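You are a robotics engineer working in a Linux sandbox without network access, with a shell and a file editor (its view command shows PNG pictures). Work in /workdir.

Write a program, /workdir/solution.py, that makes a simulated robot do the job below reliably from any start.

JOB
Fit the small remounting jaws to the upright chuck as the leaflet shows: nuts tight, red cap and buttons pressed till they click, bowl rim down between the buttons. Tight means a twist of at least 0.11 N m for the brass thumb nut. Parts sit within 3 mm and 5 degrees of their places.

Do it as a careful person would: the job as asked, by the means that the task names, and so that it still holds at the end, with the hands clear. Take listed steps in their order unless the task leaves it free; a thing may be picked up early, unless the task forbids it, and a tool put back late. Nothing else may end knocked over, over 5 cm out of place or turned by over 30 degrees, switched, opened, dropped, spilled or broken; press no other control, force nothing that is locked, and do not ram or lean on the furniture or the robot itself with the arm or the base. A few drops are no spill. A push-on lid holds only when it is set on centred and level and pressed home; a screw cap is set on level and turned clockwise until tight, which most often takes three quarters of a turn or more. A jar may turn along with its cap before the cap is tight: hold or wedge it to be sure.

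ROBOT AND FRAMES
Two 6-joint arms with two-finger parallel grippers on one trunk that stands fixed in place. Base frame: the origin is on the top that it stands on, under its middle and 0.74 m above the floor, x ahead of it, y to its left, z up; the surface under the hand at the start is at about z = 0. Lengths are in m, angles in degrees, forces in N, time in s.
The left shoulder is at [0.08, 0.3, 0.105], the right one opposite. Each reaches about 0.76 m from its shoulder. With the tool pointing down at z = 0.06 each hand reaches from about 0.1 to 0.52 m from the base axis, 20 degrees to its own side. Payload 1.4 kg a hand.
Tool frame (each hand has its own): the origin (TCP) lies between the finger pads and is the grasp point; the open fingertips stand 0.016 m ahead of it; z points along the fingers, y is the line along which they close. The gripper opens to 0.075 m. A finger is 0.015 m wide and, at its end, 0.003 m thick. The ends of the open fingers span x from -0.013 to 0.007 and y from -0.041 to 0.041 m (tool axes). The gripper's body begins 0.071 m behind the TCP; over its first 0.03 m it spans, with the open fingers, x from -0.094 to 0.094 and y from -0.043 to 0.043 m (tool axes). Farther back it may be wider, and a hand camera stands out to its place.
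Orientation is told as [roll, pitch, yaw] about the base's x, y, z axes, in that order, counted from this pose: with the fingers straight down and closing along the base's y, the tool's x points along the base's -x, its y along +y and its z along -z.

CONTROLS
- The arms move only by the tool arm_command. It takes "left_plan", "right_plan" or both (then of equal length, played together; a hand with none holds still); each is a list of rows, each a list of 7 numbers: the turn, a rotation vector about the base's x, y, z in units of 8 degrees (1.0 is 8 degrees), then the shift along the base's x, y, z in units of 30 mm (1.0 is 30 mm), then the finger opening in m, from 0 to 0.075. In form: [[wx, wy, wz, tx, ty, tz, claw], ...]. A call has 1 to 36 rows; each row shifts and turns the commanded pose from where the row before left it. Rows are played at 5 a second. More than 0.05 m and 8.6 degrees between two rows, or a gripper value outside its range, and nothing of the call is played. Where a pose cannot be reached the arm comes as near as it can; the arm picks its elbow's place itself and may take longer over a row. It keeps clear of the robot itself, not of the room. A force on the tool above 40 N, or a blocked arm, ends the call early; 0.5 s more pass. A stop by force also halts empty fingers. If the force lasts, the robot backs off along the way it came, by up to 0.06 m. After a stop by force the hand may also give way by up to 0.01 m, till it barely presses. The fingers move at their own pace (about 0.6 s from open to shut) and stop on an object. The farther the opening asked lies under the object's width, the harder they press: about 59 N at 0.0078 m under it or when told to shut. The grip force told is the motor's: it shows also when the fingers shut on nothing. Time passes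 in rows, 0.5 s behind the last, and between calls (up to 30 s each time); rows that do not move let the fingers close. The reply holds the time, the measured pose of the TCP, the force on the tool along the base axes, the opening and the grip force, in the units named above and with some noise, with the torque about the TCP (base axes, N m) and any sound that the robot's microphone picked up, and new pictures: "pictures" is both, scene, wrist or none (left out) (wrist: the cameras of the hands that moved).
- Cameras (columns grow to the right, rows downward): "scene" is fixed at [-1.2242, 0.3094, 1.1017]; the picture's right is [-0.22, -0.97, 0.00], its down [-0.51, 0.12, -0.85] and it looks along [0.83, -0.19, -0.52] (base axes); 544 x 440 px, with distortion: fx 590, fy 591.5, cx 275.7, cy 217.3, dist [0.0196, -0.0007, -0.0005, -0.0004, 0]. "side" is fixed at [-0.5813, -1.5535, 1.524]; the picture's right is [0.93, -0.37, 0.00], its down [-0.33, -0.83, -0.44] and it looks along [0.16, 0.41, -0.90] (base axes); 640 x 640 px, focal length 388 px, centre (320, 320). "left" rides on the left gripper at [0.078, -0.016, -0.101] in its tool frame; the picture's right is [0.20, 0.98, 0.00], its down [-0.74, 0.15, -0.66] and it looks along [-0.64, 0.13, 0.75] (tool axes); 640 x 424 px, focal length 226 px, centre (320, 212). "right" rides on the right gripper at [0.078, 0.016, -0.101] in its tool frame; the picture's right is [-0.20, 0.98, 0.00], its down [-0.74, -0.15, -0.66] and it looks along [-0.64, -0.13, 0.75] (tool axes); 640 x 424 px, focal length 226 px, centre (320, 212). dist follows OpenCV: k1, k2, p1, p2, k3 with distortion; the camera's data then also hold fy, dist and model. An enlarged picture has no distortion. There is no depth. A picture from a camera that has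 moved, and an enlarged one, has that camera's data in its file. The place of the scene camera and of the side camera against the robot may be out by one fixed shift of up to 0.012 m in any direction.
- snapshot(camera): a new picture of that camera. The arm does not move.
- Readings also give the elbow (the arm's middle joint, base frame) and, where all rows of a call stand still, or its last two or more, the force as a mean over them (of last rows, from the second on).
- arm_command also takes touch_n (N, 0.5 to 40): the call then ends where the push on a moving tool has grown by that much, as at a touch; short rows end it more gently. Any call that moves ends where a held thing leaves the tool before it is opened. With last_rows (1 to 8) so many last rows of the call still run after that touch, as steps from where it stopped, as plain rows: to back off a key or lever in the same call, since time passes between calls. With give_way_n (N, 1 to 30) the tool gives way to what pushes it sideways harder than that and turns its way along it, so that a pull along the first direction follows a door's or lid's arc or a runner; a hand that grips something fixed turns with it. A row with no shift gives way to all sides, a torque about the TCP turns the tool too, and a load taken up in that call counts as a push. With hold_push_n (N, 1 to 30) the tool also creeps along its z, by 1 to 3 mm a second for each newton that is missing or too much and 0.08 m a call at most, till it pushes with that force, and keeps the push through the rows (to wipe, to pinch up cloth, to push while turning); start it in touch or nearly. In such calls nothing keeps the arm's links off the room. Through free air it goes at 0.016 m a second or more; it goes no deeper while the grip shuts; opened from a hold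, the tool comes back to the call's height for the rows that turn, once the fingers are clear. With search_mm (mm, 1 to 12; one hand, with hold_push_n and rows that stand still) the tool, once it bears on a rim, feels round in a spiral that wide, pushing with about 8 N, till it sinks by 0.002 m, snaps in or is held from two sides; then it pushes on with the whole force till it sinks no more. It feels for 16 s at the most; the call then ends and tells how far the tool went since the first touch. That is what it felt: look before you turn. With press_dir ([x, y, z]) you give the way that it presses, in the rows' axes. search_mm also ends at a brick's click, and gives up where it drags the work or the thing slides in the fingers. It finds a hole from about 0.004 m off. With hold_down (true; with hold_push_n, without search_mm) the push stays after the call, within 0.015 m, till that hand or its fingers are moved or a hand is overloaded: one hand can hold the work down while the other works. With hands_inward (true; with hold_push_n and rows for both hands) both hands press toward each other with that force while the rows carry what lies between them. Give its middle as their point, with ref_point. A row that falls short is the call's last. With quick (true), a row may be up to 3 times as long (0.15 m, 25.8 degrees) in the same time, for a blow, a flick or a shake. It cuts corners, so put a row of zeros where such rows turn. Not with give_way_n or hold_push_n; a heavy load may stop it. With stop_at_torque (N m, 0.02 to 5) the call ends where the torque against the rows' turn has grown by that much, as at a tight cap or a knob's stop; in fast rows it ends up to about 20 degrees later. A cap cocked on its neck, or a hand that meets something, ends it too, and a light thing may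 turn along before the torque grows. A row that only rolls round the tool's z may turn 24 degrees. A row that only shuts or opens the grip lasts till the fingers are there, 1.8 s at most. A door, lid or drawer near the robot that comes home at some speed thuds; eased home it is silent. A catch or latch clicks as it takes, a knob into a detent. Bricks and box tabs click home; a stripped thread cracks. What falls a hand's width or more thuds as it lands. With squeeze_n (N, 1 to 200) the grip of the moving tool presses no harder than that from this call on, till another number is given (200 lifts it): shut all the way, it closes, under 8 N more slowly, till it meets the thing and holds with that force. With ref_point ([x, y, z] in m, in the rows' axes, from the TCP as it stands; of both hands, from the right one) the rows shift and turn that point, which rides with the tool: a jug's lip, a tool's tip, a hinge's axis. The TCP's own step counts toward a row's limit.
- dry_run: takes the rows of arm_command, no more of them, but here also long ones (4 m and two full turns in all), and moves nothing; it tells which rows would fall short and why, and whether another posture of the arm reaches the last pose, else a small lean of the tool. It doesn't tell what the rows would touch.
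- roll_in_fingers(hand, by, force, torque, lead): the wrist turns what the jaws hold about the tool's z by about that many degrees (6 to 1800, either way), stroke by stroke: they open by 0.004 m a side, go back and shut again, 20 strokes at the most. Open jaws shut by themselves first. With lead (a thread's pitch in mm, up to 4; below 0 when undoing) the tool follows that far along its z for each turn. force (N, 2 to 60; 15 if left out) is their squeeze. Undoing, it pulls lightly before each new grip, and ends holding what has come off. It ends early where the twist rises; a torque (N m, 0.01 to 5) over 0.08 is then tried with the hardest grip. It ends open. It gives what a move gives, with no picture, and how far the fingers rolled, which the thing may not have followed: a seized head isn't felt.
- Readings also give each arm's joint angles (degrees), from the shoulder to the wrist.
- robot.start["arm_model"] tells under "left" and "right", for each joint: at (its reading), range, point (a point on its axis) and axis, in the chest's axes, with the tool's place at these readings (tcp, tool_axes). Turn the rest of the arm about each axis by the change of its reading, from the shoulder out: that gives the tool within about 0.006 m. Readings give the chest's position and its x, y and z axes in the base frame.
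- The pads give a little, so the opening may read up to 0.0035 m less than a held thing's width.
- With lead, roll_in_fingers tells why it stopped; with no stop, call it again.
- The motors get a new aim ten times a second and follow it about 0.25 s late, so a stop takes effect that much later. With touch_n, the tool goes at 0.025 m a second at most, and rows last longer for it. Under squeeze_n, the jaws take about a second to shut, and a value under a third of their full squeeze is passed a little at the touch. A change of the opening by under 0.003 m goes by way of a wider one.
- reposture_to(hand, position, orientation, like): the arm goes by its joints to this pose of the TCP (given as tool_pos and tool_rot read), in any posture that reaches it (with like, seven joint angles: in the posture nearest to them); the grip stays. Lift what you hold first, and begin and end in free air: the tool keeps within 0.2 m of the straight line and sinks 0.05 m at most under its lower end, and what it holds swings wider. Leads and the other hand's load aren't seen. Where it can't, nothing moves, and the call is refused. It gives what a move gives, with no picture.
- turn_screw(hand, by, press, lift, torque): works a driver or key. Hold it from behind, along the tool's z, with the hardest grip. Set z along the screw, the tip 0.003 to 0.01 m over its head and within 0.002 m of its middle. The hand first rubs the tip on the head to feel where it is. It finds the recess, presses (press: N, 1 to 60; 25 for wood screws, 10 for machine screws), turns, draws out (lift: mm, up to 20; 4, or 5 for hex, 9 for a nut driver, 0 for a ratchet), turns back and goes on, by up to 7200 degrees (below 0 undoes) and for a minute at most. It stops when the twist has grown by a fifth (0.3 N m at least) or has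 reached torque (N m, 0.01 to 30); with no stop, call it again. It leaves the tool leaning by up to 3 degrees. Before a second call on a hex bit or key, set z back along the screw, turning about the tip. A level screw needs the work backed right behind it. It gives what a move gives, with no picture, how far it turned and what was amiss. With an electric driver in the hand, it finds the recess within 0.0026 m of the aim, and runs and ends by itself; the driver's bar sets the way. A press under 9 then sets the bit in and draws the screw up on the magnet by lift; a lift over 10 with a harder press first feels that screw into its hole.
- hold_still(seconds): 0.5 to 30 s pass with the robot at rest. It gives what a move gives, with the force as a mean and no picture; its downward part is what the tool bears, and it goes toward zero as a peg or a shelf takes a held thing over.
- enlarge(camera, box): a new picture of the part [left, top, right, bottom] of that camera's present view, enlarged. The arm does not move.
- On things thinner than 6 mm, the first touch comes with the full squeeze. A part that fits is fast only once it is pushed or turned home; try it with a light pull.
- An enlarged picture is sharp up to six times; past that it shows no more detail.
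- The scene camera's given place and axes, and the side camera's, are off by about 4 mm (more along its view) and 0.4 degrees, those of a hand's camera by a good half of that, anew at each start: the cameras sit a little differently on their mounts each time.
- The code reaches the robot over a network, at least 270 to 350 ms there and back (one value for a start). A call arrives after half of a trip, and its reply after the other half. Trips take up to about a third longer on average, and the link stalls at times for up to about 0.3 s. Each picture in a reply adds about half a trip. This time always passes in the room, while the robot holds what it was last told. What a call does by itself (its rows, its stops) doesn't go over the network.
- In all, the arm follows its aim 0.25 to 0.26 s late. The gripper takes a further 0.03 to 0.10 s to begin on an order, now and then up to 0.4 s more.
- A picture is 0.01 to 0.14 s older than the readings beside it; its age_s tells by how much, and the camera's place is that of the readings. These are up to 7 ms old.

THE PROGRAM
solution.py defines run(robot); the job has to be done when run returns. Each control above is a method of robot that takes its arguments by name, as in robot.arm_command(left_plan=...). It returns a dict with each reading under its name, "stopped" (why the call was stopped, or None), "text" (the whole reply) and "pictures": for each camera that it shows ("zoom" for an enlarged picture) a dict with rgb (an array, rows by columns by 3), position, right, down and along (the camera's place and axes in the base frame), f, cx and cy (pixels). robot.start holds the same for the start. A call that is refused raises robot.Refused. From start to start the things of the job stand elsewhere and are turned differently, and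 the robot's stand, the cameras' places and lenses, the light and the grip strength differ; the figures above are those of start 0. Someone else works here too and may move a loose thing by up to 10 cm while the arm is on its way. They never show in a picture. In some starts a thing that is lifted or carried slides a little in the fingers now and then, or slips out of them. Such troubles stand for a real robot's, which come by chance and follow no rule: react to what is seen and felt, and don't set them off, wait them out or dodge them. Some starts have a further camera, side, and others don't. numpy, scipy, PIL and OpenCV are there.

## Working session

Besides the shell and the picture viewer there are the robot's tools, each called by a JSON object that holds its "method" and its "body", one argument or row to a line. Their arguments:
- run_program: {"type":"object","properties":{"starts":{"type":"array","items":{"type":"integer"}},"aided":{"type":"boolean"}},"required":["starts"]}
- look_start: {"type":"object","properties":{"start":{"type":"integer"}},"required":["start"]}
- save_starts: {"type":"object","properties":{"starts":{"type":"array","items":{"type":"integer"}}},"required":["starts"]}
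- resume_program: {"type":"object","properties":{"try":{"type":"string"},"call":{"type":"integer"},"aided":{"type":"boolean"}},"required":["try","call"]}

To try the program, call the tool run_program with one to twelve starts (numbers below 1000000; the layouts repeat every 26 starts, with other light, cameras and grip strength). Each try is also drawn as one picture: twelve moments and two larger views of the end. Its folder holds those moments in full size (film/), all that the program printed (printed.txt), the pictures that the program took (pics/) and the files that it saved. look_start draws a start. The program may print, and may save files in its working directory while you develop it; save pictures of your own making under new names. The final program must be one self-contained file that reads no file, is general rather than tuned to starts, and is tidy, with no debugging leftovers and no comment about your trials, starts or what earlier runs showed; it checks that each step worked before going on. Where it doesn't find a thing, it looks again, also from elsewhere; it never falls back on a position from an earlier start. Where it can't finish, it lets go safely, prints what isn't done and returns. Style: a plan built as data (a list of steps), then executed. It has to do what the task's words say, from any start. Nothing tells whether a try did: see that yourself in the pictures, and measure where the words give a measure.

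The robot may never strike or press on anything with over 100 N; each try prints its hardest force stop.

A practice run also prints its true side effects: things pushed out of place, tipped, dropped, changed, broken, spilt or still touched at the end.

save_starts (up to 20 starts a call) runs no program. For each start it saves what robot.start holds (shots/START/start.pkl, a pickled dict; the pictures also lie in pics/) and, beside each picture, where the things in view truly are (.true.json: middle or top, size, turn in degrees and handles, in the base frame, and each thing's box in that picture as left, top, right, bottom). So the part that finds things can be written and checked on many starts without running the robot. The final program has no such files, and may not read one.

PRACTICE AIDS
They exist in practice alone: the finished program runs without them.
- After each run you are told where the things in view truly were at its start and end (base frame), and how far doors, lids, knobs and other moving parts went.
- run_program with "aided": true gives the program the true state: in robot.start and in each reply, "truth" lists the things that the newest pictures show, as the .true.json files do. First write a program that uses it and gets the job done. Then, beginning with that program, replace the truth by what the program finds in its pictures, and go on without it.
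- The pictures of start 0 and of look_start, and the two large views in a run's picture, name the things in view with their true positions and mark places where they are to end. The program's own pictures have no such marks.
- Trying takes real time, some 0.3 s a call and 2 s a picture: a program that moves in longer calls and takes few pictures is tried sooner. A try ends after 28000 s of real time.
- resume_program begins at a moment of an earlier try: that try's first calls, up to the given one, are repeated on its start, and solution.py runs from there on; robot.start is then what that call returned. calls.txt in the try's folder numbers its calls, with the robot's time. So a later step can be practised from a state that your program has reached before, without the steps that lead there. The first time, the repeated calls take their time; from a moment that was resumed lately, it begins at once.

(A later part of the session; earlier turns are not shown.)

View /workdir/v/a.png

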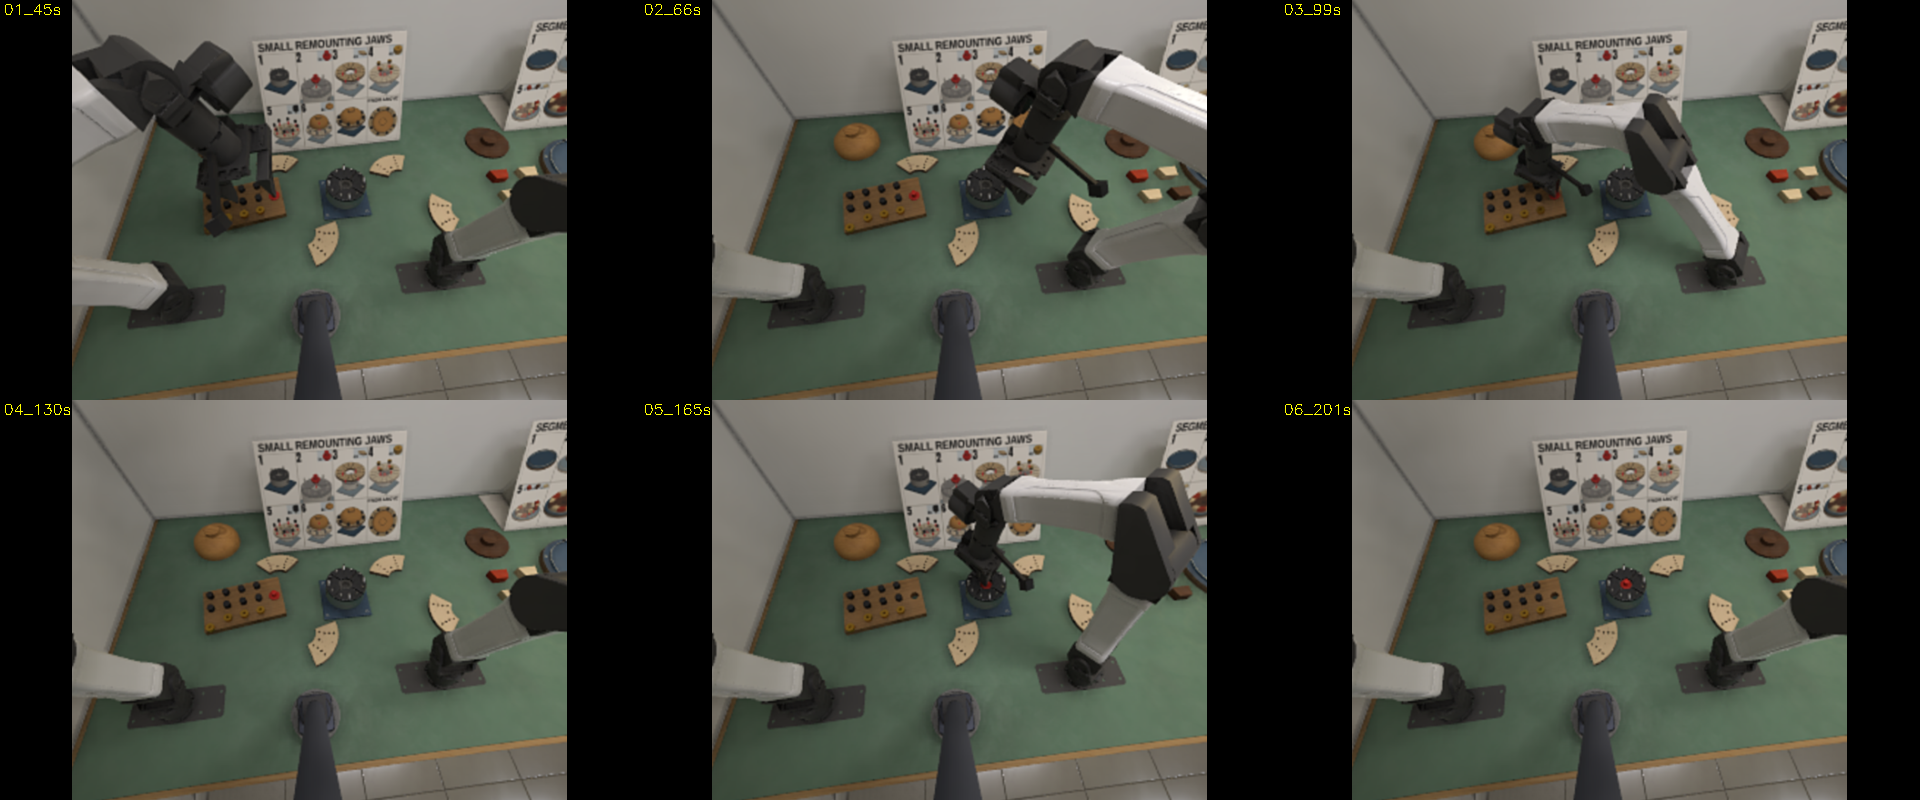

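```bash
cd /workdir && ls && wc -l src/*.py && cat build.sh && grep -n "shove" src/*.py
```

```text
__pycache__
build.sh
devv.py
ed.py
lay.py
lay2.py
lg.sh
mont.py
old
pics
runs
sheet.py
shots
sm.py
solution.py
src
src_old_013
src_old_023
src_old_026
src_old_034
src_old_037
start0
t1.py
t10.py
t11.py
t12.py
t13.py
t14.py
t15.py
t16.py
t17.py
t18.py
t19.py
t2.py
t20.py
t21.py
t22.py
t23.py
t24.py
t3.py
t4.py
t5.py
t6.py
t7.py
t8.py
t9.py
v
x
  180 src/a_core.py
  242 src/b_shapes.py
  250 src/c_vision.py
  276 src/d_hand.py
  227 src/e_world.py
  237 src/f_routes.py
  402 src/g_skills.py
   42 src/h_plan.py
 1856 total
#!/bin/bash
# usage: build.sh extra files...
cd /workdir; cat src/[a-h]_*.py "$@" > solution.py; python3 -m py_compile solution.py
src/f_routes.py:170:    def shove(self, thing):
src/g_skills.py:157:    def shove(self, thing):
src/g_skills.py:160:        plan = on_table and Planner(self.world).shove(thing)
src/g_skills.py:363:                if strain > detour and self.shove(thing):
```

```bash
cd /workdir && cat src/a_core.py src/b_shapes.py
```

```text
"""Fit the small remounting jaws to the upright chuck, as the leaflet shows.

Everything is found with the two wrist cameras: the known shapes of the parts are
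fitted to the edges in the pictures. The same fits tell where the hand truly is,
which the soft arms' own readings do not.
"""
import contextlib
import itertools
import re
from collections import namedtuple

import cv2
import numpy as np
from scipy import ndimage
from scipy.linalg import block_diag
from scipy.optimize import linear_sum_assignment
from scipy.spatial import ConvexHull
from scipy.spatial.transform import Rotation

MM = 1e-3
DEG = np.pi / 180
HANDS = ("left", "right")


# ---------------------------------------------------------------- poses

def shift(x=0.0, y=0.0, z=0.0):
    T = np.eye(4)
    T[:3, 3] = x, y, z
    return T


def turn(axis, angle):
    c, s = np.cos(angle), np.sin(angle)
    j, k = (axis + 1) % 3, (axis + 2) % 3
    T = np.eye(4)
    T[j, j] = T[k, k] = c
    T[k, j], T[j, k] = s, -s
    return T


def level(x, y, z, yaw=0.0):
    return shift(x, y, z) @ turn(2, yaw)


def twist(v):
    """The pose made of a rotation vector v[:3] and a shift v[3:]."""
    T = shift(*v[3:])
    T[:3, :3] = cv2.Rodrigues(np.array(v[:3], float))[0]
    return T


def inv(T):
    U = np.eye(4)
    U[:3, :3] = T[:3, :3].T
    U[:3, 3] = -T[:3, :3].T @ T[:3, 3]
    return U


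def carry(T, points):
    """The points as moved by one pose, or by each of many."""
    points = np.asarray(points)
    return points @ np.swapaxes(T[..., :3, :3], -1, -2) + (T[..., None, :3, 3] if T.ndim > 2 else T[:3, 3])


def gap(A, B):
    """The turn and the shift, in base axes, that take pose A to pose B."""
    spin = Rotation.from_matrix(B[:3, :3] @ A[:3, :3].T).as_rotvec()
    return np.r_[spin, B[:3, 3] - A[:3, 3]]


def moved(T, v):
    """Pose T turned by v[:3] about its own origin and shifted by v[3:], in base axes."""
    U = T.copy()
    U[:3, :3] = twist(v)[:3, :3] @ T[:3, :3]
    U[:3, 3] += v[3:]
    return U


def raised(T, height):
    return shift(z=height) @ T


def heading(T):
    return np.arctan2(T[1, 0], T[0, 0])


def lean(T):
    return np.arccos(np.clip(T[2, 2], -1, 1))


def apart(a, b):
    return np.linalg.norm((a - b)[..., :2], axis=-1)


def sizes(turns, shifts):
    """Three turns in degrees and three shifts in mm as one vector."""
    return np.r_[np.ones(3) * turns * DEG, np.ones(3) * shifts * MM]


def lever(arm):
    """Maps a turn and a shift at one point to those at the point that lies this far from it."""
    M = np.eye(6)
    M[3:, :3] = np.cross(np.eye(3), arm).T
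    return M


def unit(v):
    v = np.asarray(v, float)
    return v / np.maximum(np.linalg.norm(v, axis=-1, keepdims=True), 1e-12)


norm = np.linalg.norm
DOWN = np.diag([-1.0, 1.0, -1.0, 1.0])


# ---------------------------------------------------------------- the arm's links

SHOULDER_OUT, UPPER_ARM, FOREARM, WRIST_DROP = 0.02, 0.264, (0.245, 0.06), 0.074
WRIST_TO_TOOL = shift(-0.044, 0, -0.1663) @ DOWN
JOINT_AXES = (2, 1, 1, 1, 0, 2)
LINKS = (np.eye(4), shift(SHOULDER_OUT), shift(z=UPPER_ARM), shift(FOREARM[0], 0, FOREARM[1]),
         shift(z=-WRIST_DROP), np.eye(4))
JOINT_LOW = np.array([-140, -80, -61, -170, -80, -114]) * DEG
JOINT_HIGH = np.array([140, 110, 78, -5, 80, 114]) * DEG


def joint_frames(foot, q):
    T, frames = shift(*foot), []
    for link, axis, angle in zip(LINKS, JOINT_AXES, q):
        T = T @ link @ turn(axis, angle)
        frames.append(T)
    return frames


def tool_pose(foot, q):
    return joint_frames(foot, q)[-1] @ WRIST_TO_TOOL


def jacobian(foot, q):
    """Turn and shift of the tool (base axes) for each joint's turn."""
    frames = joint_frames(foot, q)
    tcp = (frames[-1] @ WRIST_TO_TOOL)[:3, 3]
    axes = np.array([T[:3, axis] for T, axis in zip(frames, JOINT_AXES)])
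    return np.c_[axes, np.cross(axes, tcp - np.array([T[:3, 3] for T in frames]))].T


def joint_angles(foot, T):
    """The elbow-up joint angles for one tool pose or many. Too far a pose gives a straight elbow."""
    W = T @ inv(WRIST_TO_TOOL)
    x, y, z = np.moveaxis(W[..., :3, 3] - foot, -1, 0)
    swing = np.arctan2(y, x)
    c, s = np.cos(swing)[..., None], np.sin(swing)[..., None]
    ahead, aside = c * W[..., 0, :3] + s * W[..., 1, :3], c * W[..., 1, :3] - s * W[..., 0, :3]
    pitch = np.arctan2(ahead[..., 2], W[..., 2, 2])
    r = np.hypot(x, y) - SHOULDER_OUT + WRIST_DROP * np.sin(pitch)
    z = z + WRIST_DROP * np.cos(pitch)
    a, b = UPPER_ARM, np.hypot(*FOREARM)
    bend = np.arccos(np.clip((r * r + z * z - a * a - b * b) / (2 * a * b), -1, 1))
    shoulder = np.arctan2(r, z) - np.arctan2(b * np.sin(bend), a + b * np.cos(bend))
    elbow = bend - np.arctan2(*FOREARM)
    return np.stack([swing, shoulder, elbow, pitch - shoulder - elbow, -np.arcsin(np.clip(aside[..., 2], -1, 1)),
                     np.arctan2(aside[..., 0], aside[..., 1])], axis=-1)


def joint_room(q):
    """How far the joint that is nearest to its end still is from it."""
    return np.minimum(q - JOINT_LOW, JOINT_HIGH - q).min(-1)


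def nominal_camera(hand):
    side = 1 if hand == "right" else -1
    along = unit([-0.6433, -0.1327 * side, 0.754])
    right = np.array([-0.202 * side, 0.9794, 0])
    right = unit(right - along * (right @ along))
    T = shift(0.0786, 0.016 * side, -0.1)
    T[:3, :3] = np.c_[right, np.cross(along, right), along]
    return T


# ---------------------------------------------------------------- shapes

# How the colour changes across an edge, going toward its inner side.
ANY = np.zeros(3)
LIGHT = unit([1.0, 0.5, 0.0])
DARK = -LIGHT
WARM = unit([1.0, -1.0, 0.0])
YELLOW = unit([0.35, 0.15, -1.0])

Edges = namedtuple("Edges", "points tangents inward colours")


def join(edges):
    return Edges(*(np.vstack(part) for part in zip(*edges)))


def ring(radius, z, angles, centre=(0, 0)):
    return np.c_[centre[0] + radius * np.cos(angles), centre[1] + radius * np.sin(angles), z + 0 * angles]


def arc_edge(radius, z, colour, count, centre=(0, 0), middle=0.0, span=np.pi):
    angles = middle + span * ((np.arange(count) + 0.5) * 2 / count - 1)
    out = ring(1, 0, angles)
    return Edges(ring(radius, z, angles, centre), np.cross([0, 0, 1], out), -out, np.tile(colour, (count, 1)))


def line_edge(a, b, inward, colour, count):
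    a, b = np.asarray(a, float), np.asarray(b, float)
    points = a + (b - a) * ((np.arange(count) + 0.5) / count)[:, None]
    return Edges(points, *(np.tile(v, (count, 1)) for v in (unit(b - a), unit(inward), colour)))


def lathe(profile, centre=(0, 0), sides=48):
    """Points on a turned body with this profile of (radius, height) in mm."""
    angles = np.arange(sides) * 2 * np.pi / sides
    return np.vstack([ring(r * MM, z * MM, angles, centre) for r, z in profile])


def box(x, y, z):
    return np.array(list(itertools.product(x, y, z))) * MM


class Solid:
    """A convex piece. With a colour, its outline is used for fitting."""

    def __init__(self, points, colour=None, count=40, coarse=None):
        self.points, self.colour, self.count = points, colour, count
        self.centre = (points.min(0) + points.max(0)) / 2
        self.radius = norm(points - self.centre, axis=1).max()
        hull = ConvexHull(points if coarse is None else points[::coarse])
        self.planes = np.unique(hull.equations.round(6), axis=0)

    def outline(self, eye):
        """The edge that the piece shows against what lies behind it."""
        ahead = unit(self.centre - eye)
        across = unit(np.cross(ahead, np.eye(3)[np.argmin(abs(ahead))]))
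        rays = self.points - eye
        flat = rays @ np.c_[across, np.cross(ahead, across)] / (rays @ ahead)[:, None]
        order = cv2.convexHull(flat.astype(np.float32), returnPoints=False).ravel()
        order = np.r_[order, order[0]]
        run = np.r_[0, np.cumsum(norm(np.diff(flat[order], axis=0), axis=1))]
        at = (np.arange(self.count) + 0.5) * run[-1] / self.count
        i = np.searchsorted(run, at) - 1
        a, b = self.points[order[i]], self.points[order[i + 1]]
        points = a + (b - a) * ((at - run[i]) / (run[i + 1] - run[i]))[:, None]
        return Edges(points, unit(b - a), unit(self.centre - points), np.tile(self.colour, (self.count, 1)))

    def hides(self, eye, points, margin):
        """Which points lie behind the piece, grown by the margin."""
        rays = points - eye
        length = norm(rays, axis=1)
        miss = norm(np.cross(rays, self.centre - eye), axis=1) / length
        near = np.flatnonzero(miss < self.radius + abs(margin))
        hidden = np.zeros(len(points), bool)
        if len(near):
            outside = self.planes[:, :3] @ eye + self.planes[:, 3] - margin
            slope = rays[near] @ self.planes[:, :3].T
            cut = -outside / np.where(abs(slope) < 1e-12, 1e-12, slope)
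            enter = np.where(slope < 0, cut, 0).max(1)
            leave = np.where(slope >= 0, cut, 1).min(1)
            hidden[near] = (enter < leave) & ((1 - enter) * length[near] > 3 * max(margin, 0))
        return hidden


class Shape:
    """Solids, further edges on them (marks), and a tint: the logs of R/G, B/G and G, less the table's."""

    def __init__(self, name, solids, marks=(), tint=(0, 0, 0)):
        self.name, self.solids, self.tint = name, solids, np.array(tint)
        self.marks = [join(marks)] if marks else []
        self.points = np.vstack([s.points for s in solids])
        self.middle = (self.points.min(0) + self.points.max(0)) / 2

    def edges(self, eye):
        edges = join(self.marks + [s.outline(eye) for s in self.solids if s.colour is not None])
        shown = ~self.hides(eye, edges.points, -0.4 * MM)
        return Edges(*(a[shown] for a in edges))

    def hides(self, eye, points, margin):
        return np.any([s.hides(eye, points, margin) for s in self.solids], axis=0)


class Thing:
    def __init__(self, shape, pose):
        self.shape, self.pose = shape, pose

    def within(self, frame):
        return Thing(self.shape, frame @ self.pose)

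    @property
    def centre(self):
        return carry(self.pose, self.shape.middle)

    def edges(self, eye):
        e, R = self.shape.edges(carry(inv(self.pose), eye)), self.pose[:3, :3]
        return Edges(carry(self.pose, e.points), e.tangents @ R.T, e.inward @ R.T, e.colours)

    def hides(self, eye, points, margin):
        back = inv(self.pose)
        return self.shape.hides(carry(back, eye), carry(back, points), margin)

    def pieces(self):
        return [carry(self.pose, s.points) for s in self.shape.solids]


# A part's origin is on its axis, in the face that it sits on. A quarter's is on the
# chuck's axis, with x along its middle line. The chuck's is in the top of its jaws.
CHUCK_TOP, BORE_DEPTH, STUD_HEIGHT = 72.5 * MM, 8 * MM, 19.2 * MM
STUD_RADIUS, PIN_RADIUS, PIN_ANGLE = 46 * MM, 43.5 * MM, 27 * DEG
INNER, OUTER, PLY = 34 * MM, 92 * MM, 12 * MM
BUTTON_RADIUS, BUTTON_ANGLE = 80 * MM, 22.5 * DEG
BOARD_TOP = 18 * MM
BLACK_TINT = (0.21, 0.19, -0.85)


def polar(radius, angle):
    return radius * np.cos(angle), radius * np.sin(angle)


def wedge(radii, heights, middle, span):
    return np.vstack([ring(r, z, middle + np.linspace(-span, span, 4)) for r in radii for z in heights])


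def quarter_shape():
    holes = [(polar(STUD_RADIUS, 0), 3.2 * MM)]
    for side in (1, -1):
        holes.append((polar(PIN_RADIUS, side * PIN_ANGLE), 2.67 * MM))
        holes += [(polar(r * MM, side * BUTTON_ANGLE), 2.88 * MM) for r in (56, 68, 80)]
    marks = [arc_edge(r, PLY, DARK, 10, centre) for centre, r in holes]
    marks += [arc_edge(OUTER, PLY, LIGHT, 40, span=43 * DEG), arc_edge(INNER, PLY, DARK, 16, span=41 * DEG)]
    for side in (1, -1):
        along, inward = unit([1, side, 0]), unit([1, -side, 0])
        start = inward * 0.64 * MM + [0, 0, PLY]
        marks.append(line_edge(start + along * 36 * MM, start + along * 90 * MM, inward, LIGHT, 18))
    solids = [Solid(wedge((INNER, OUTER), (0, PLY), a * DEG, 15 * DEG)) for a in (-29.5, 0, 29.5)]
    return Shape("quarter", solids, marks, (0.31, -0.02, 0.4))


def chuck_shape():
    marks = [arc_edge(11.05 * MM, -BORE_DEPTH, ANY, 24)]
    solids = [Solid(lathe([(52, -64), (52, -9)], sides=16))]
    for angle in np.arange(4) * 90 * DEG:
        marks += [arc_edge(52.5 * MM, 0, ANY, 22, middle=angle, span=42 * DEG),
                  arc_edge(18 * MM, 0, ANY, 8, middle=angle, span=36 * DEG)]
        along, across = ring(1, 0, np.array([45, 135]) * DEG + angle)
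        for side in (1, -1):
            start = across * side * 1.5 * MM
            marks.append(line_edge(start + along * 21 * MM, start + along * 50 * MM, across, ANY, 7))
            solids += [Solid(wedge((19 * MM, 52 * MM), (-BORE_DEPTH, 0), angle + side * 22 * DEG, 22 * DEG)),
                       Solid(lathe([(2.5, 0), (2.5, 7), (1.5, 8)], polar(PIN_RADIUS, angle + side * PIN_ANGLE), 8))]
        stud = lathe([(2.9, 0.4), (2.9, 17.7), (1.9, STUD_HEIGHT / MM)], polar(STUD_RADIUS, angle), 16)
        solids.append(Solid(stud, LIGHT, 16))
    return Shape("chuck", solids, marks, BLACK_TINT)


def button_shape():
    head = [(9, 0), (9, 13.5), (8.67, 14.75), (7.75, 15.67), (6.5, 16)]
    return Shape("button", [Solid(lathe(head), DARK, 44, 4), Solid(lathe([(2.8, -10), (2.8, 0)], sides=16), ANY, 20)],
                 tint=BLACK_TINT)


def nut_shape():
    marks = [arc_edge(3.3 * MM, 14 * MM, DARK, 20), arc_edge(10.3 * MM, 14 * MM, ANY, 30),
             arc_edge(3.3 * MM, 0, DARK, 20), arc_edge(6.65 * MM, 0, ANY, 30)]
    return Shape("nut", [Solid(lathe([(10.3, 4.2), (10.8, 5), (10.8, 13), (10.3, 14)]), YELLOW, 44, 4),
                         Solid(lathe([(6.65, 0), (6.65, 4.2)], sides=16))], marks, (0.47, -0.84, 0.15))


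def cap_shape():
    return Shape("cap", [Solid(lathe([(14.9, 0), (14.9, 2.6)]), WARM, 48, 4),
                         Solid(lathe([(7, 3), (6.6, 16), (5.6, 17)]), ANY, 30, 4),
                         Solid(lathe([(10.5, -8), (10.5, 0)], sides=16))], tint=(1.3, 0.05, -0.7))


def bowl_shape():
    profile = [(70, 0), (70, 12), (69.1, 20), (66, 30), (59.7, 38), (52, 45), (43.4, 50), (32, 54)]
    return Shape("bowl", [Solid(lathe(profile), WARM, 110, 4), Solid(lathe([(22, 54), (22, 63)], sides=16))],
                 [arc_edge(22.1 * MM, 63 * MM, ANY, 50)], (0.52, -0.37, 0.08))


QUARTER, CHUCK, BUTTON = quarter_shape(), chuck_shape(), button_shape()
NUT, CAP, BOWL = nut_shape(), cap_shape(), bowl_shape()
BOARD = Shape("board", [Solid(box((-105, 105), (-63, 63), (0, BOARD_TOP / MM)), WARM, 150)], tint=(0.48, -0.22, -0.1))
CHUCK_BASE = Shape("base", [Solid(lathe([(82, 0), (82, 10)], sides=16))])

# One finger's corners in mm, in tool axes, with y counted from its pad.
FINGER = np.array([[8.08, -0.75, 13.26], [-6.45, -0.13, 15.23], [-39.03, 1.36, -22.45],
                   [6.31, 3.69, 11.55], [6.26, 7.53, -10.46], [7.03, 17.98, -37.45]])
FINGER_TIP = [[7.5, -0.5, 14], [-7.2, -0.5, 15.4], [6, 3.6, 14], [-7.2, 3, 15.4]]
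FINGER_WAIST = [[7, 0, -10], [-29, 0, -10], [6, 7.5, -10], [-29, 5, -10]]
FINGER_ROOT = [[7, 1, -62], [-74, 1, -62], [7, 28, -62], [-74, 28, -62]]


def finger_shape(side):
    mirror = np.array([1, side, 1]) * MM
    corners = FINGER * mirror
    spans = ((0, 1, [0, 0, -1], 5), (1, 2, [1, 0, 0], 16), (3, 4, [0, -side, 0], 12), (4, 5, [0, -side, 0], 12))
    marks = [line_edge(0.85 * corners[a] + 0.15 * corners[b], 0.15 * corners[a] + 0.85 * corners[b], inward, DARK, n)
             for a, b, inward, n in spans]
    end = corners[0] + [0, side * 1.6 * MM, 0]
    marks.append(line_edge(end - [0, 0.4 * MM, 0], end + [0, 0.4 * MM, 0], [0, 0, -1], DARK, 3))
    solids = [Solid(np.array(part) * mirror) for part in (FINGER_TIP + FINGER_WAIST, FINGER_WAIST + FINGER_ROOT)]
    return Shape("finger", solids, marks)


FINGERS = {side: finger_shape(side) for side in (1, -1)}
PALM = Shape("palm", [Solid(box((-94, 7), (-48, 48), (-130, -60)))])


def gripper(opening):
    return [Thing(FINGERS[side], shift(y=side * opening / 2)) for side in (1, -1)] + [Thing(PALM, np.eye(4))]


def hand_points(opening):
    """Points all over the fingers, the palm, the camera and the wrist, with some room round them."""
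    finger = np.vstack([np.linspace(FINGER_TIP, FINGER_WAIST, 4).reshape(-1, 3),
                        np.linspace(FINGER_WAIST, FINGER_ROOT, 5).reshape(-1, 3)])
    finger = np.linspace(finger[::2], finger[1::2], 4).reshape(-1, 3) * MM + [0, opening / 2, 0]
    across = np.linspace(-42, 42, 7)
    return np.vstack([finger, finger * [1, -1, 1], box(np.linspace(-102, 18, 7), (-54, 0, 54), [-60]),
                      box([101], across, [-81]), box([117], across, [-102]),
                      box((-100, 12), (-50, 50), (-130, -240))])
```

```bash
cd /workdir && cat src/c_vision.py src/d_hand.py
```

```text
# ---------------------------------------------------------------- fitting shapes to pictures

class Picture:
    def __init__(self, data):
        self.rgb = cv2.GaussianBlur(np.asarray(data["rgb"], np.float32), (0, 0), 0.6)
        self.f = data["f"]
        self.centre = np.array([data["cx"], data["cy"]]) - 0.5
        self.size = np.array(self.rgb.shape[1::-1])

    def project(self, camera, points):
        local = (points - camera[:3, 3]) @ camera[:3, :3]
        return self.centre + self.f * local[..., :2] / np.maximum(local[..., 2:], 1e-3)

    def inside(self, pixels, border=2):
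        return np.all((pixels > border) & (pixels < self.size - 1 - border), axis=-1)

    def sample(self, pixels, image=None):
        pixels = np.clip(pixels, -1e4, 1e4).astype(np.float32)
        return cv2.remap(self.rgb if image is None else image, pixels[..., 0], pixels[..., 1],
                         cv2.INTER_LINEAR, borderMode=cv2.BORDER_REPLICATE)

    def tints(self):
        red, green, blue = np.moveaxis(np.log(self.rgb + 4), -1, 0)
        return np.dstack([red - green, blue - green, green])

    def cover(self, camera, things):
        """The pixels in which these things show."""
        mask = np.zeros(self.rgb.shape[:2], np.uint8)
        for points in (piece for thing in things for piece in thing.pieces()):
            if ((points - camera[:3, 3]) @ camera[:3, 2]).min() > 0.01:
                cv2.fillConvexPoly(mask, cv2.convexHull(self.project(camera, points).astype(np.int32)), 1)
        return cv2.dilate(mask, np.ones((7, 7), np.uint8)) > 0

    def normals(self, camera, edges):
        """Where the edge points show, and the direction across each toward its inner side."""
        pixels = self.project(camera, edges.points)
        along = unit(self.project(camera, edges.points + 1e-4 * edges.tangents) - pixels)
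        across = along[:, ::-1] * [1, -1]
        inner = self.project(camera, edges.points + 1e-4 * edges.inward) - pixels
        return pixels, across * np.where((inner * across).sum(1) < 0, -1, 1)[:, None]

    def find_edges(self, pixels, across, colours, reach):
        """For each point: how far across it the best edge lies, and that edge's contrast."""
        step = 0.5 if reach < 8 else 1.0
        offsets = np.arange(-np.ceil(reach / step) - 3, np.ceil(reach / step) + 4) * step
        line = pixels[:, None] + across[:, None] * offsets[:, None]
        aside = (across[:, ::-1] * [1, -1])[:, None]
        values = sum(self.sample(line + k * aside) for k in (-1, 0, 1)) / 3
        slope = ndimage.gaussian_filter1d(values, 0.7 / step, axis=1, order=1, mode="nearest") / step
        strength = contrast(slope, colours[:, None])
        peak = (strength[:, 1:-1] >= strength[:, :-2]) & (strength[:, 1:-1] > strength[:, 2:])
        nearness = np.exp(-0.7 * (offsets[1:-1] / reach) ** 2) * (abs(offsets[1:-1]) <= reach)
        merit = np.sqrt(np.maximum(strength[:, 1:-1], 0)) * peak * nearness
        rows, best = np.arange(len(pixels)), merit.argmax(1) + 1
        before, top, after = (strength[rows, best + k] for k in (-1, 0, 1))
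        fine = np.clip(0.5 * (before - after) / np.minimum(before - 2 * top + after, -1e-6), -1, 1)
        return offsets[best] + step * fine, top * (merit.max(1) > 0)


def contrast(slope, colours):
    signed = (slope * colours).sum(-1)
    return np.where(np.any(colours != 0, axis=-1), signed, norm(slope, axis=-1) * 0.7)


def visible_edges(camera, things, others, margin=1.0 * MM):
    """The things' edges that nothing hides, and the index of the thing that each belongs to."""
    eye, parts, owners = camera[:3, 3], [], []
    for index, thing in enumerate(things):
        edges = thing.edges(eye)
        parts.append(edges)
        owners.append(np.full(len(edges.points), index))
    edges, owners = join(parts), np.concatenate(owners)
    shown = (edges.points - eye) @ camera[:3, 2] > 0.02
    for index, thing in enumerate(things):
        if len(things) > 1:
            shown &= ~(thing.hides(eye, edges.points, 0.3 * MM) & (owners != index))
    for other in others:
        shown &= ~other.hides(eye, edges.points, margin)
    return Edges(*(a[shown] for a in edges)), owners[shown]


Fit = namedtuple("Fit", "change quality count spread shares")
NO_FIT = Fit(np.zeros(6), 0.0, 0, np.eye(6), np.zeros(0))
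FAINT = 1.6
FINE_REACHES = (3.5, 2.5, 1.5, 0.8, 0.6)


def fit(pictures, camera, things, others, pivot, doubt, reaches, start=None):
    """The rigid change that brings the things onto the edges in the pictures.

    doubt is the covariance of the change: turns about and shifts along the
    pivot's axes. reaches says how far the edges are sought in each round, in mm.
    """
    x = np.zeros(6) if start is None else np.array(start, float)
    prior = np.linalg.inv(doubt)

    def seen_from():
        return pivot @ inv(twist(x)) @ inv(pivot) @ camera

    for reach in reaches:
        view = seen_from()
        back = view @ inv(camera)
        hiding = [other.within(back) for other in others]
        edges, owners = visible_edges(view, things, hiding, max(1.0, reach / 2) * MM)
        rounds, free = [], np.ones(len(owners), bool)
        for picture in sorted(pictures, key=lambda p: -p.f):
            pixels, across = picture.normals(view, edges)
            scale = picture.f / np.maximum((edges.points - view[:3, 3]) @ view[:3, 2], 0.02)
            use = free & picture.inside(pixels, 4)
            if use.sum() < 3:
                continue
            free &= ~use
            span = max(1.5, reach * MM * np.median(scale[use]))
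            offset, strength = picture.find_edges(pixels[use], across[use], edges.colours[use], span)
            noise = np.hypot(0.25, max(0.1, reach / 6) * MM * scale[use])
            rounds.append((picture, carry(inv(pivot), edges.points[use]), pixels[use] + across[use] * offset[:, None],
                           across[use], np.clip(strength / FAINT - 1, 0, 3) / 3, noise, owners[use]))
        if not rounds:
            return NO_FIT
        for _ in range(5):
            information, pull, good = prior.copy(), -prior @ x, []
            for picture, points, found, across, trust, noise, _ in rounds:
                to_camera = inv(camera) @ pivot
                turned = points @ twist(x)[:3, :3].T
                local = carry(to_camera, turned + x[3:])
                error = ((picture.centre + picture.f * local[:, :2] / local[:, 2:] - found) * across).sum(1)
                push = np.c_[across, -(across * local[:, :2]).sum(1) / local[:, 2]] * picture.f / local[:, 2:]
                push = push @ to_camera[:3, :3]
                rows = np.c_[np.cross(turned, push), push]
                weight = trust / (1 + (error / noise / 1.5) ** 2) ** 2 / noise ** 2 / 4
                information += (rows * weight[:, None]).T @ rows
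                pull -= rows.T @ (weight * error)
                good.append((abs(error) < 2 * noise) & (trust > 0))
            x += np.linalg.solve(information, pull)
    good, owners = np.concatenate(good), np.concatenate([r[-1] for r in rounds])
    shares = np.bincount(owners, good, len(things)) / np.maximum(np.bincount(owners, None, len(things)), 8)
    return Fit(x, good.mean(), int(good.sum()), np.linalg.inv(information), shares)


def scan(picture, camera, things, others, pivot, extent, step, yaws=(0.0,)):
    """The shift in the pivot's plane and the turn about its z at which the things' edges match best."""
    distance = max(norm(pivot[:3, 3] - camera[:3, 3]), 0.05)
    blurred = cv2.GaussianBlur(picture.rgb, (0, 0), max(0.5, 0.4 * step * picture.f / distance))
    slopes = [cv2.Sobel(blurred, cv2.CV_32F, 1 - k, k) / 8 for k in (0, 1)]
    ticks = np.arange(-np.ceil(extent / step), np.ceil(extent / step) + 1) * step
    grid = np.array([(x, y, 0) for x in ticks for y in ticks if np.hypot(x, y) <= extent + step])
    best = (-1.0, np.zeros(6))
    for yaw in yaws:
        change = pivot @ turn(2, yaw) @ inv(pivot)
        edges, _ = visible_edges(camera, [thing.within(change) for thing in things], others)
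        if len(edges.points) < 8:
            continue
        edges = Edges(*(a[::len(a) // 250 + 1] for a in edges))
        _, across = picture.normals(camera, edges)
        pixels = picture.project(camera, edges.points + (grid @ pivot[:3, :3].T)[:, None])
        slope = sum(picture.sample(pixels, slopes[k]) * across[:, k, None] for k in (0, 1))
        strength = np.clip(contrast(slope, edges.colours), 0, None)
        inside = picture.inside(pixels)
        score = (inside * strength / (strength + 4)).sum(1) / np.maximum(inside.sum(1), 0.6 * inside.sum(1).max() + 1)
        i = score.argmax()
        if score[i] > best[0]:
            best = (score[i], np.r_[0, 0, yaw, grid[i]])
    return best[1]


# ---------------------------------------------------------------- finding things by their colour

class Grid:
    """A value for each cell of a level area."""

    def __init__(self, cell, low=(-0.2, -0.9), high=(0.9, 0.9)):
        self.cell, self.low = cell, np.array(low)
        self.values = np.zeros(np.ceil((np.array(high) - low) / cell).astype(int) + 1, np.float32)

    def index(self, points):
        return np.round((points[..., :2] - self.low) / self.cell).astype(np.int32)

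    def at(self, points):
        i = np.clip(self.index(points), 0, np.array(self.values.shape) - 1)
        return self.values[i[..., 0], i[..., 1]]

    def points(self):
        return np.dstack([np.moveaxis(np.indices(self.values.shape), 0, -1) * self.cell + self.low, 0 * self.values])

    def tops(self):
        return (self.points() + self.values[..., None] * [0, 0, 1]).reshape(-1, 3)

    def pile(self, things):
        """Sets each cell to the height of the things above it."""
        layers = []
        for points in (piece for thing in things for piece in thing.pieces()):
            heights = np.linspace(points[:, 2].min(), points[:, 2].max(), 5)
            layers += [(top, points[points[:, 2] >= bottom]) for bottom, top in zip(heights, heights[1:])]
        for top, points in sorted(layers, key=lambda layer: layer[0]):
            cv2.fillConvexPoly(self.values, cv2.convexHull(self.index(points)[:, ::-1].copy()), max(float(top), 0.0))
        return self


def table_tint(picture, fingers):
    """The tint of the green table top, which is told from the grey in these pixels of the fingers."""
    tints = picture.tints()
    grey = np.median(tints[ndimage.binary_erosion(fingers, iterations=10)], axis=0)
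    green = tints[np.all((tints - grey) * [-1, -1, 1] > [0.14, 0.07, 0], axis=-1)]
    if len(green) < 7500:
        return None
    return np.median(green[norm((green - np.median(green, axis=0))[:, :2], axis=1) < 0.08], axis=0)


def likeness(tints, tint):
    """How much each pixel looks like this tint, from 0 to 1."""
    spread = np.array([0.08 + 0.16 * abs(tint[0]), 0.1 + 0.2 * abs(tint[1]), 0.3 + 0.3 * abs(tint[2])])
    return (1 / (1 + (((tints - tint) / spread) ** 2).sum(-1) ** 2 / 9)).astype(np.float32)


def stencil(thing, count=48):
    """Points on top of the thing, and points just beside it, low and high."""
    size = np.ptp(carry(thing.pose, thing.shape.points), axis=0)[:2].max()
    grid = Grid(size / 40, (-0.8 * size,) * 2, (0.8 * size,) * 2).pile([thing])
    filled = grid.values > 0
    away = ndimage.distance_transform_edt(~filled)
    inside = grid.tops()[ndimage.binary_erosion(filled, iterations=2).ravel()]
    beside = grid.points()[(away > 1.5) & (away < 3)]
    inside, beside = (p[np.argsort(np.arctan2(p[:, 1], p[:, 0]))][np.linspace(0, len(p) - 1, count).astype(int)]
                      for p in (inside, beside))
    return np.array([inside, beside, beside + [0, 0, np.median(inside[:, 2])]])


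def blots(picture, camera, alike, blind, thing, places, yaws):
    """The places and turns at which the thing would explain the pixels of its colour, the best first."""
    points = stencil(thing)
    tops = places + [0, 0, np.median(points[0, :, 2])]
    pixels = picture.project(camera, tops)
    seen = picture.inside(pixels) & ((tops - camera[:3, 3]) @ camera[:3, 2] > 0.03)
    places, pixels = places[seen], pixels[seen].astype(int)
    places = places[cv2.blur(alike * ~blind, (11, 11))[pixels[:, 1], pixels[:, 0]] > 0.2][:30000]
    if not len(places):
        return
    image, scores = np.dstack([alike, ~blind]).astype(np.float32), []
    for yaw in yaws:
        pixels = picture.project(camera, places[:, None] + carry(turn(2, yaw), points.reshape(-1, 3)))
        values = picture.sample(pixels, image)
        known = (picture.inside(pixels) * values[..., 1]).reshape(len(places), 3, -1)
        like = values[..., 0].reshape(known.shape) * known + 0.3 * (1 - known)
        scores.append(like[:, 0].mean(1) - like[:, 1:].min(1).mean(1))
    scores = np.array(scores)
    while scores.max() > 0.25:
        i, j = np.unravel_index(scores.argmax(), scores.shape)
        yield level(*places[j], yaws[i])
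        same = np.ix_(np.cos(yaws - yaws[i]) > 0.5, apart(places, places[j]) < 0.45 * np.ptp(points[0, :, 1]))
        scores[same] = 0
# ---------------------------------------------------------------- the hands

class Trouble(Exception):
    """Something did not work out, and is worth another try."""


class GiveUp(Exception):
    """The job can't be finished."""


ROW_SHIFT, ROW_TURN, MOST_ROWS, WIDE_OPEN = 40 * MM, 8.2 * DEG, 36, 75 * MM
JOINT_LAG = np.array([0.25, 0.6, 0.5, 0.55, 0.45, 0.4]) * DEG
JOINT_PLAY = np.array([0.35, 0.02, 0.02, 0.2, 0.17, 0.15]) * DEG
JOINT_STIFFNESS = np.array([80, 80, 80, 10, 10, 10])
ROCKING = np.outer([1.2, -1.05, 0.9, -0.8, 0.7, -0.6, 0.5, -0.4, 0.3, -0.2, 0.0], [0.5, 1, -1, 1, 0.9, 0.8]) * DEG

# An arm errs by its joints' zeros, their sag, its foot's place and its tool's place,
# and by some more that holds only near one posture.
PASSING_ERROR = np.r_[JOINT_PLAY / 2, sizes(0.3, 1.0)]
ARM_ERROR = np.r_[np.full(6, 1.8 * DEG), np.full(3, 0.5 * DEG), sizes(0.5, 4), sizes(0.3, 1.2), PASSING_ERROR]


class Errors:
    """A Kalman filter for how far each tool lies from its reading and each thing from its known place."""

    def __init__(self):
        self.owners, self.state, self.spread = [], np.zeros(0), np.zeros((0, 0))

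    def add(self, owner, doubt):
        self.owners += [owner] * len(doubt)
        self.state = np.r_[self.state, 0 * doubt]
        self.spread = block_diag(self.spread, np.diag(doubt ** 2))

    def entries(self, owner):
        return np.flatnonzero([o is owner for o in self.owners])

    def remove(self, owner):
        kept = np.flatnonzero([o is not owner for o in self.owners])
        self.owners = [self.owners[i] for i in kept]
        self.state, self.spread = self.state[kept], self.spread[np.ix_(kept, kept)]

    def loosen(self, entries, doubt):
        self.spread[entries, entries] += doubt ** 2

    def fade(self, entries, keep, doubt):
        self.state[entries] *= keep
        self.spread[entries] *= keep[:, None]
        self.spread[:, entries] *= keep
        self.loosen(entries, np.sqrt(1 - keep ** 2) * doubt)

    def learn(self, effect, prior, found):
        gain = self.spread @ effect.T @ np.linalg.inv(prior)
        self.state += gain @ found.change
        self.spread += gain @ (found.spread - prior) @ gain.T
        self.spread = (self.spread + self.spread.T) / 2


class Hand:
    """One arm. Poses are true poses, unless they are called read or aim."""

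    def __init__(self, robot, name, errors, both):
        self.robot, self.name, self.errors, self.both = robot, name, errors, both
        errors.add(self, ARM_ERROR)
        self.entries = errors.entries(self)
        points = np.array(robot.start["arm_model"][name]["point"])
        self.foot = np.r_[points[0, :2], points[1, 2]] + robot.start["chest position"]
        self.mount = nominal_camera(name)
        self.claw, self.green, self.clicked = WIDE_OPEN, None, False
        self.held, self.held_first, self.firm = None, None, True
        self.q = np.zeros(6)
        self.take_in(robot.start)
        self.aim = self.read
        self.lead = np.array([-JOINT_LAG, JOINT_LAG])

    def take_in(self, reply):
        self.read = shift(*reply[self.name + "_tool_pos"])
        self.read[:3, :3] = Rotation.from_euler("xyz", reply[self.name + "_tool_rot"], degrees=True).as_matrix()
        self.read = self.read @ DOWN
        self.opening, self.squeeze = reply[self.name + "_opening"], reply[self.name + "_finger_force"]
        self.force = reply[self.name + "_force"]
        self.clicked |= bool(re.search(r"heard.*(snap|click)", reply["text"]))
        before, self.q = self.q, joint_angles(self.foot, self.read)
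        turns = abs(self.q - before)
        keep = np.exp(-np.r_[turns / JOINT_PLAY / 2 + 0.1, np.full(6, norm(turns) / (60 * DEG))])
        self.errors.fade(self.entries[-len(keep):], keep, PASSING_ERROR)
        self.pictures = [Picture(p) for camera, p in reply.get("pictures", {}).items() if camera == self.name]
        return reply

    def effect(self, T):
        """How each of the arm's errors turns and shifts the tool at this pose."""
        J = jacobian(self.foot, joint_angles(self.foot, T))
        sag = J[:, 1:4] * (-J[5, 1:4] / 0.3 - [1, 0.9, 0])
        return np.c_[J, sag, lever(T[:3, 3] - self.foot), np.kron(np.eye(2), T[:3, :3]), J, np.eye(6)]

    @property
    def tool(self):
        return moved(self.read, self.effect(self.read) @ self.errors.state[self.entries])

    @property
    def camera(self):
        return self.tool @ self.mount

    def reading_at(self, pose):
        T = pose
        for _ in range(4):
            T = moved(pose, -self.effect(T) @ self.errors.state[self.entries])
        return T

    def angles_at(self, pose):
        return joint_angles(self.foot, self.reading_at(pose))

    def rough_angles(self, poses):
        """As angles_at, for many poses at once, from the main errors alone."""
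        state = self.errors.state[self.entries]
        return joint_angles(self.foot + state[12:15], poses @ inv(twist(state[15:21]))) - state[:6]

    def body(self):
        """The gripper and what it holds."""
        tool = self.tool
        return [thing.within(tool) for thing in gripper(self.opening) + [self.held] * bool(self.held)]

    def rows(self, aims):
        steps = [gap(A, B) for A, B in zip([self.aim] + aims, aims)]
        return [[float(v) for v in np.r_[step[:3] / (8 * DEG), step[3:] / (30 * MM), self.claw]] for step in steps]

    def rehearse(self, aims, last):
        """Makes sure that the robot would let the tool go through these aims and on to the last."""
        aims = aims[::-(len(aims) // (MOST_ROWS - 1) + 1)][::-1] + [last]
        if "would fall short" in self.robot.dry_run(**{self.name + "_plan": self.rows(aims)})["text"]:
            raise Trouble(f"the {self.name} hand can't get there")

    def play(self, aims, pictures="none", **options):
        """Sends the tool through these aims, or as near to them as its joints allow."""
        path, pace = [self.aim], 3.05 if options.get("quick") else 1.03
        for q in np.clip(joint_angles(self.foot, np.array(aims)), JOINT_LOW, JOINT_HIGH):
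            path += self.line(path[-1], tool_pose(self.foot, q), ROW_SHIFT * pace, ROW_TURN * pace)
        rows, self.aim = self.rows(path[1:]), path[-1]
        while rows:
            rows, plan = rows[MOST_ROWS:], {self.name + "_plan": rows[:MOST_ROWS]}
            reply = self.take_in(self.robot.arm_command(**plan, pictures="none" if rows else pictures, **options))
            if reply["stopped"] or "out of reach" in reply["text"]:
                self.halted(reply)
                reason = reply["stopped"] or "out of reach"
                if self.held or not re.search("left the tool|torque", reason):
                    raise Trouble(f"the {self.name} hand stopped: {reason}")
                break
        return reply

    def halted(self, reply):
        """After a stop, the robot aims both hands at where they are."""
        for hand in self.both:
            if hand is not self:
                hand.take_in(reply)
            hand.aim = hand.read

    @staticmethod
    def line(start, end, step=ROW_SHIFT, angle=ROW_TURN):
        change = gap(start, end)
        count = int(max(1, np.ceil(norm(change[3:]) / step), np.ceil(norm(change[:3]) / angle)))
        return [moved(start, change * (i + 1) / count) for i in range(count)]

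    def swing(self, start, end):
        """Aims from one pose to another along which all joints turn evenly."""
        a, b = (joint_angles(self.foot, T) for T in (start, end))
        for count in itertools.count(1):
            aims = [start] + [tool_pose(self.foot, a + (b - a) * i / count) for i in range(1, count)] + [end]
            steps = np.array([gap(A, B) for A, B in zip(aims, aims[1:])])
            if norm(steps[:, :3], axis=1).max() < ROW_TURN and norm(steps[:, 3:], axis=1).max() < ROW_SHIFT:
                return aims[1:]
            if count > 100:
                raise Trouble(f"the {self.name} hand can't reach that far")

    def settle(self, aims, **options):
        """Ends these aims by rocking every joint less and less, which frees it from its friction."""
        q = joint_angles(self.foot, aims[-1])
        self.play(aims + [tool_pose(self.foot, q + turns) for turns in ROCKING], **options)
        if abs(q - self.q).max() > 3 * DEG:
            if norm(self.force) > 4:
                raise Trouble(f"the {self.name} hand is held back")
            self.aim, q = self.read, self.q
        self.lead = q - self.q + [-JOINT_LAG, JOINT_LAG]

    def drive(self, path, **options):
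        """Turns the joints through these angles, leading each by as much as it is known to trail."""
        way = np.sign(path[-1] - self.q) * (abs(path[-1] - self.q) > 0.03 * DEG)
        lead = self.lead.mean(0) + way * (self.lead[1] - self.lead[0]) / 2
        aims = [tool_pose(self.foot, q + lead) for q in path]
        self.play(aims + aims[-1:], **options)
        return way

    def steer(self, path, **options):
        """As drive, through free air: how far each joint then trails is kept for the next move."""
        way = self.drive(path, **options)
        for j in np.flatnonzero(way):
            self.lead[int(way[j] > 0), j] += 0.7 * np.clip(path[-1][j] - self.q[j], -0.4 * DEG, 0.4 * DEG)

    def straight(self, pose, step=12 * MM):
        """Joint angles along a straight line to the pose. The last step is taken slowly."""
        poses = [self.read] + self.line(self.read, self.reading_at(pose), step)
        return [joint_angles(self.foot, T) for T in poses[1:-1] + self.line(poses[-2], poses[-1], step / 3)]

    def beyond(self, pose, force):
        """The aim at which the tool, if it is held at this pose, pushes straight down with this force."""
        q = self.angles_at(pose)
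        return tool_pose(self.foot, q + self.lead.mean(0) - jacobian(self.foot, q)[5] * force / JOINT_STIFFNESS)

    def press(self, pose, force, **options):
        aims = self.line(self.aim, self.beyond(pose, force), 6 * MM)
        return self.play(aims + aims[-1:] * 2, **options)

    def follow(self, poses, force, **options):
        aims = [self.beyond(pose, force) for pose in poses]
        return self.play(aims + aims[-1:], **options)

    def relax(self, **options):
        """Stops pushing."""
        self.play(self.line(self.aim, tool_pose(self.foot, self.q + self.lead.mean(0)), 15 * MM), **options)

    def grip(self, claw, **options):
        """Opens or shuts the fingers, and waits till they have got there or press on something."""
        self.claw = claw
        for _ in range(4):
            before = self.opening
            self.play([self.aim] * 2, **options)
            if abs(self.opening - claw) < 2 * MM or abs(self.opening - before) < 0.5 * MM or claw == 0 and self.squeeze > 25:
                break

    def see(self, points=None):
        """Makes sure of a picture, and adds an enlarged one of these points."""
        if not self.pictures:
            self.pictures = [Picture(self.robot.snapshot(camera=self.name)["pictures"][self.name])]
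        if points is not None:
            picture = self.pictures[0]
            pixels = np.clip(picture.project(self.camera, points), 0, picture.size)
            low, high = pixels.min(0), pixels.max(0)
            half = picture.size * np.clip(((high - low + 24) / picture.size).max(), 1 / 5, 0.6) / 2
            middle = np.clip((low + high) / 2, half, picture.size - half)
            frame = [int(v) for v in np.r_[middle - half, middle + half]]
            self.pictures.append(Picture(self.robot.enlarge(camera=self.name, box=frame)["pictures"]["zoom"]))

    def set_camera(self):
        """Finds where the camera sits on the gripper from how the fingers show."""
        self.see(carry(self.tool, box((-40, 10), (-50, 50), (-30, 15))))
        found = fit(self.pictures, self.mount, gripper(self.claw)[:2], [], shift(*self.mount[:3, 3]),
                    np.diag(sizes(0.05, 2.5) ** 2), (7, 5, 4, 2.5, 1.5, 0.8, 0.6))
        if found.quality > 0.5:
            self.mount = moved(self.mount, -found.change)
        return found.quality > 0.5

    def check_hold(self):
        """Finds how the held part sits in the fingers: as it was taken, or else as it has slid since."""
        shape = self.held.shape
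        if self.opening < HANDLING[shape].width - 5 * MM:
            raise Trouble(f"a {shape.name} has left the fingers")
        self.see()
        part, fingers = Thing(shape, self.held_first), gripper(self.opening)
        pivot, firm = shift(z=8 * MM) @ turn(0, 90 * DEG), sizes([0.3, 0.3, 1.5], [0.7, 0.7, 0.5])
        found = fit(self.pictures, self.mount, [part], fingers, pivot, np.diag(firm ** 2), FINE_REACHES)
        slid = False
        for extent, angle in ((6 * MM, 20), (12 * MM, 52)):
            if found.quality < 0.6 or norm(found.change / firm) > 3 and not slid:
                start = scan(self.pictures[-1], self.mount, [part], fingers, pivot, extent, 1.5 * MM,
                             np.arange(-angle, angle + 1, 4) * DEG)
                second = fit(self.pictures, self.mount, [part], fingers, pivot,
                             np.diag(sizes([1, 1, angle / 2], [extent / MM, extent / MM, 0.7]) ** 2), FINE_REACHES, start)
                if second.quality > found.quality + 0.08:
                    found, slid = second, True
        self.firm = found.quality > 0.35
        if not self.firm:
            raise Trouble(f"a {shape.name} doesn't show in the fingers as it should")
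        self.held.pose = pivot @ twist(found.change) @ inv(pivot) @ part.pose
        self.held_first = self.held.pose if slid else self.held_first
        if slid and abs(found.change[2]) > 8 * DEG:
            raise Trouble(f"a {shape.name} has turned in the fingers")
```

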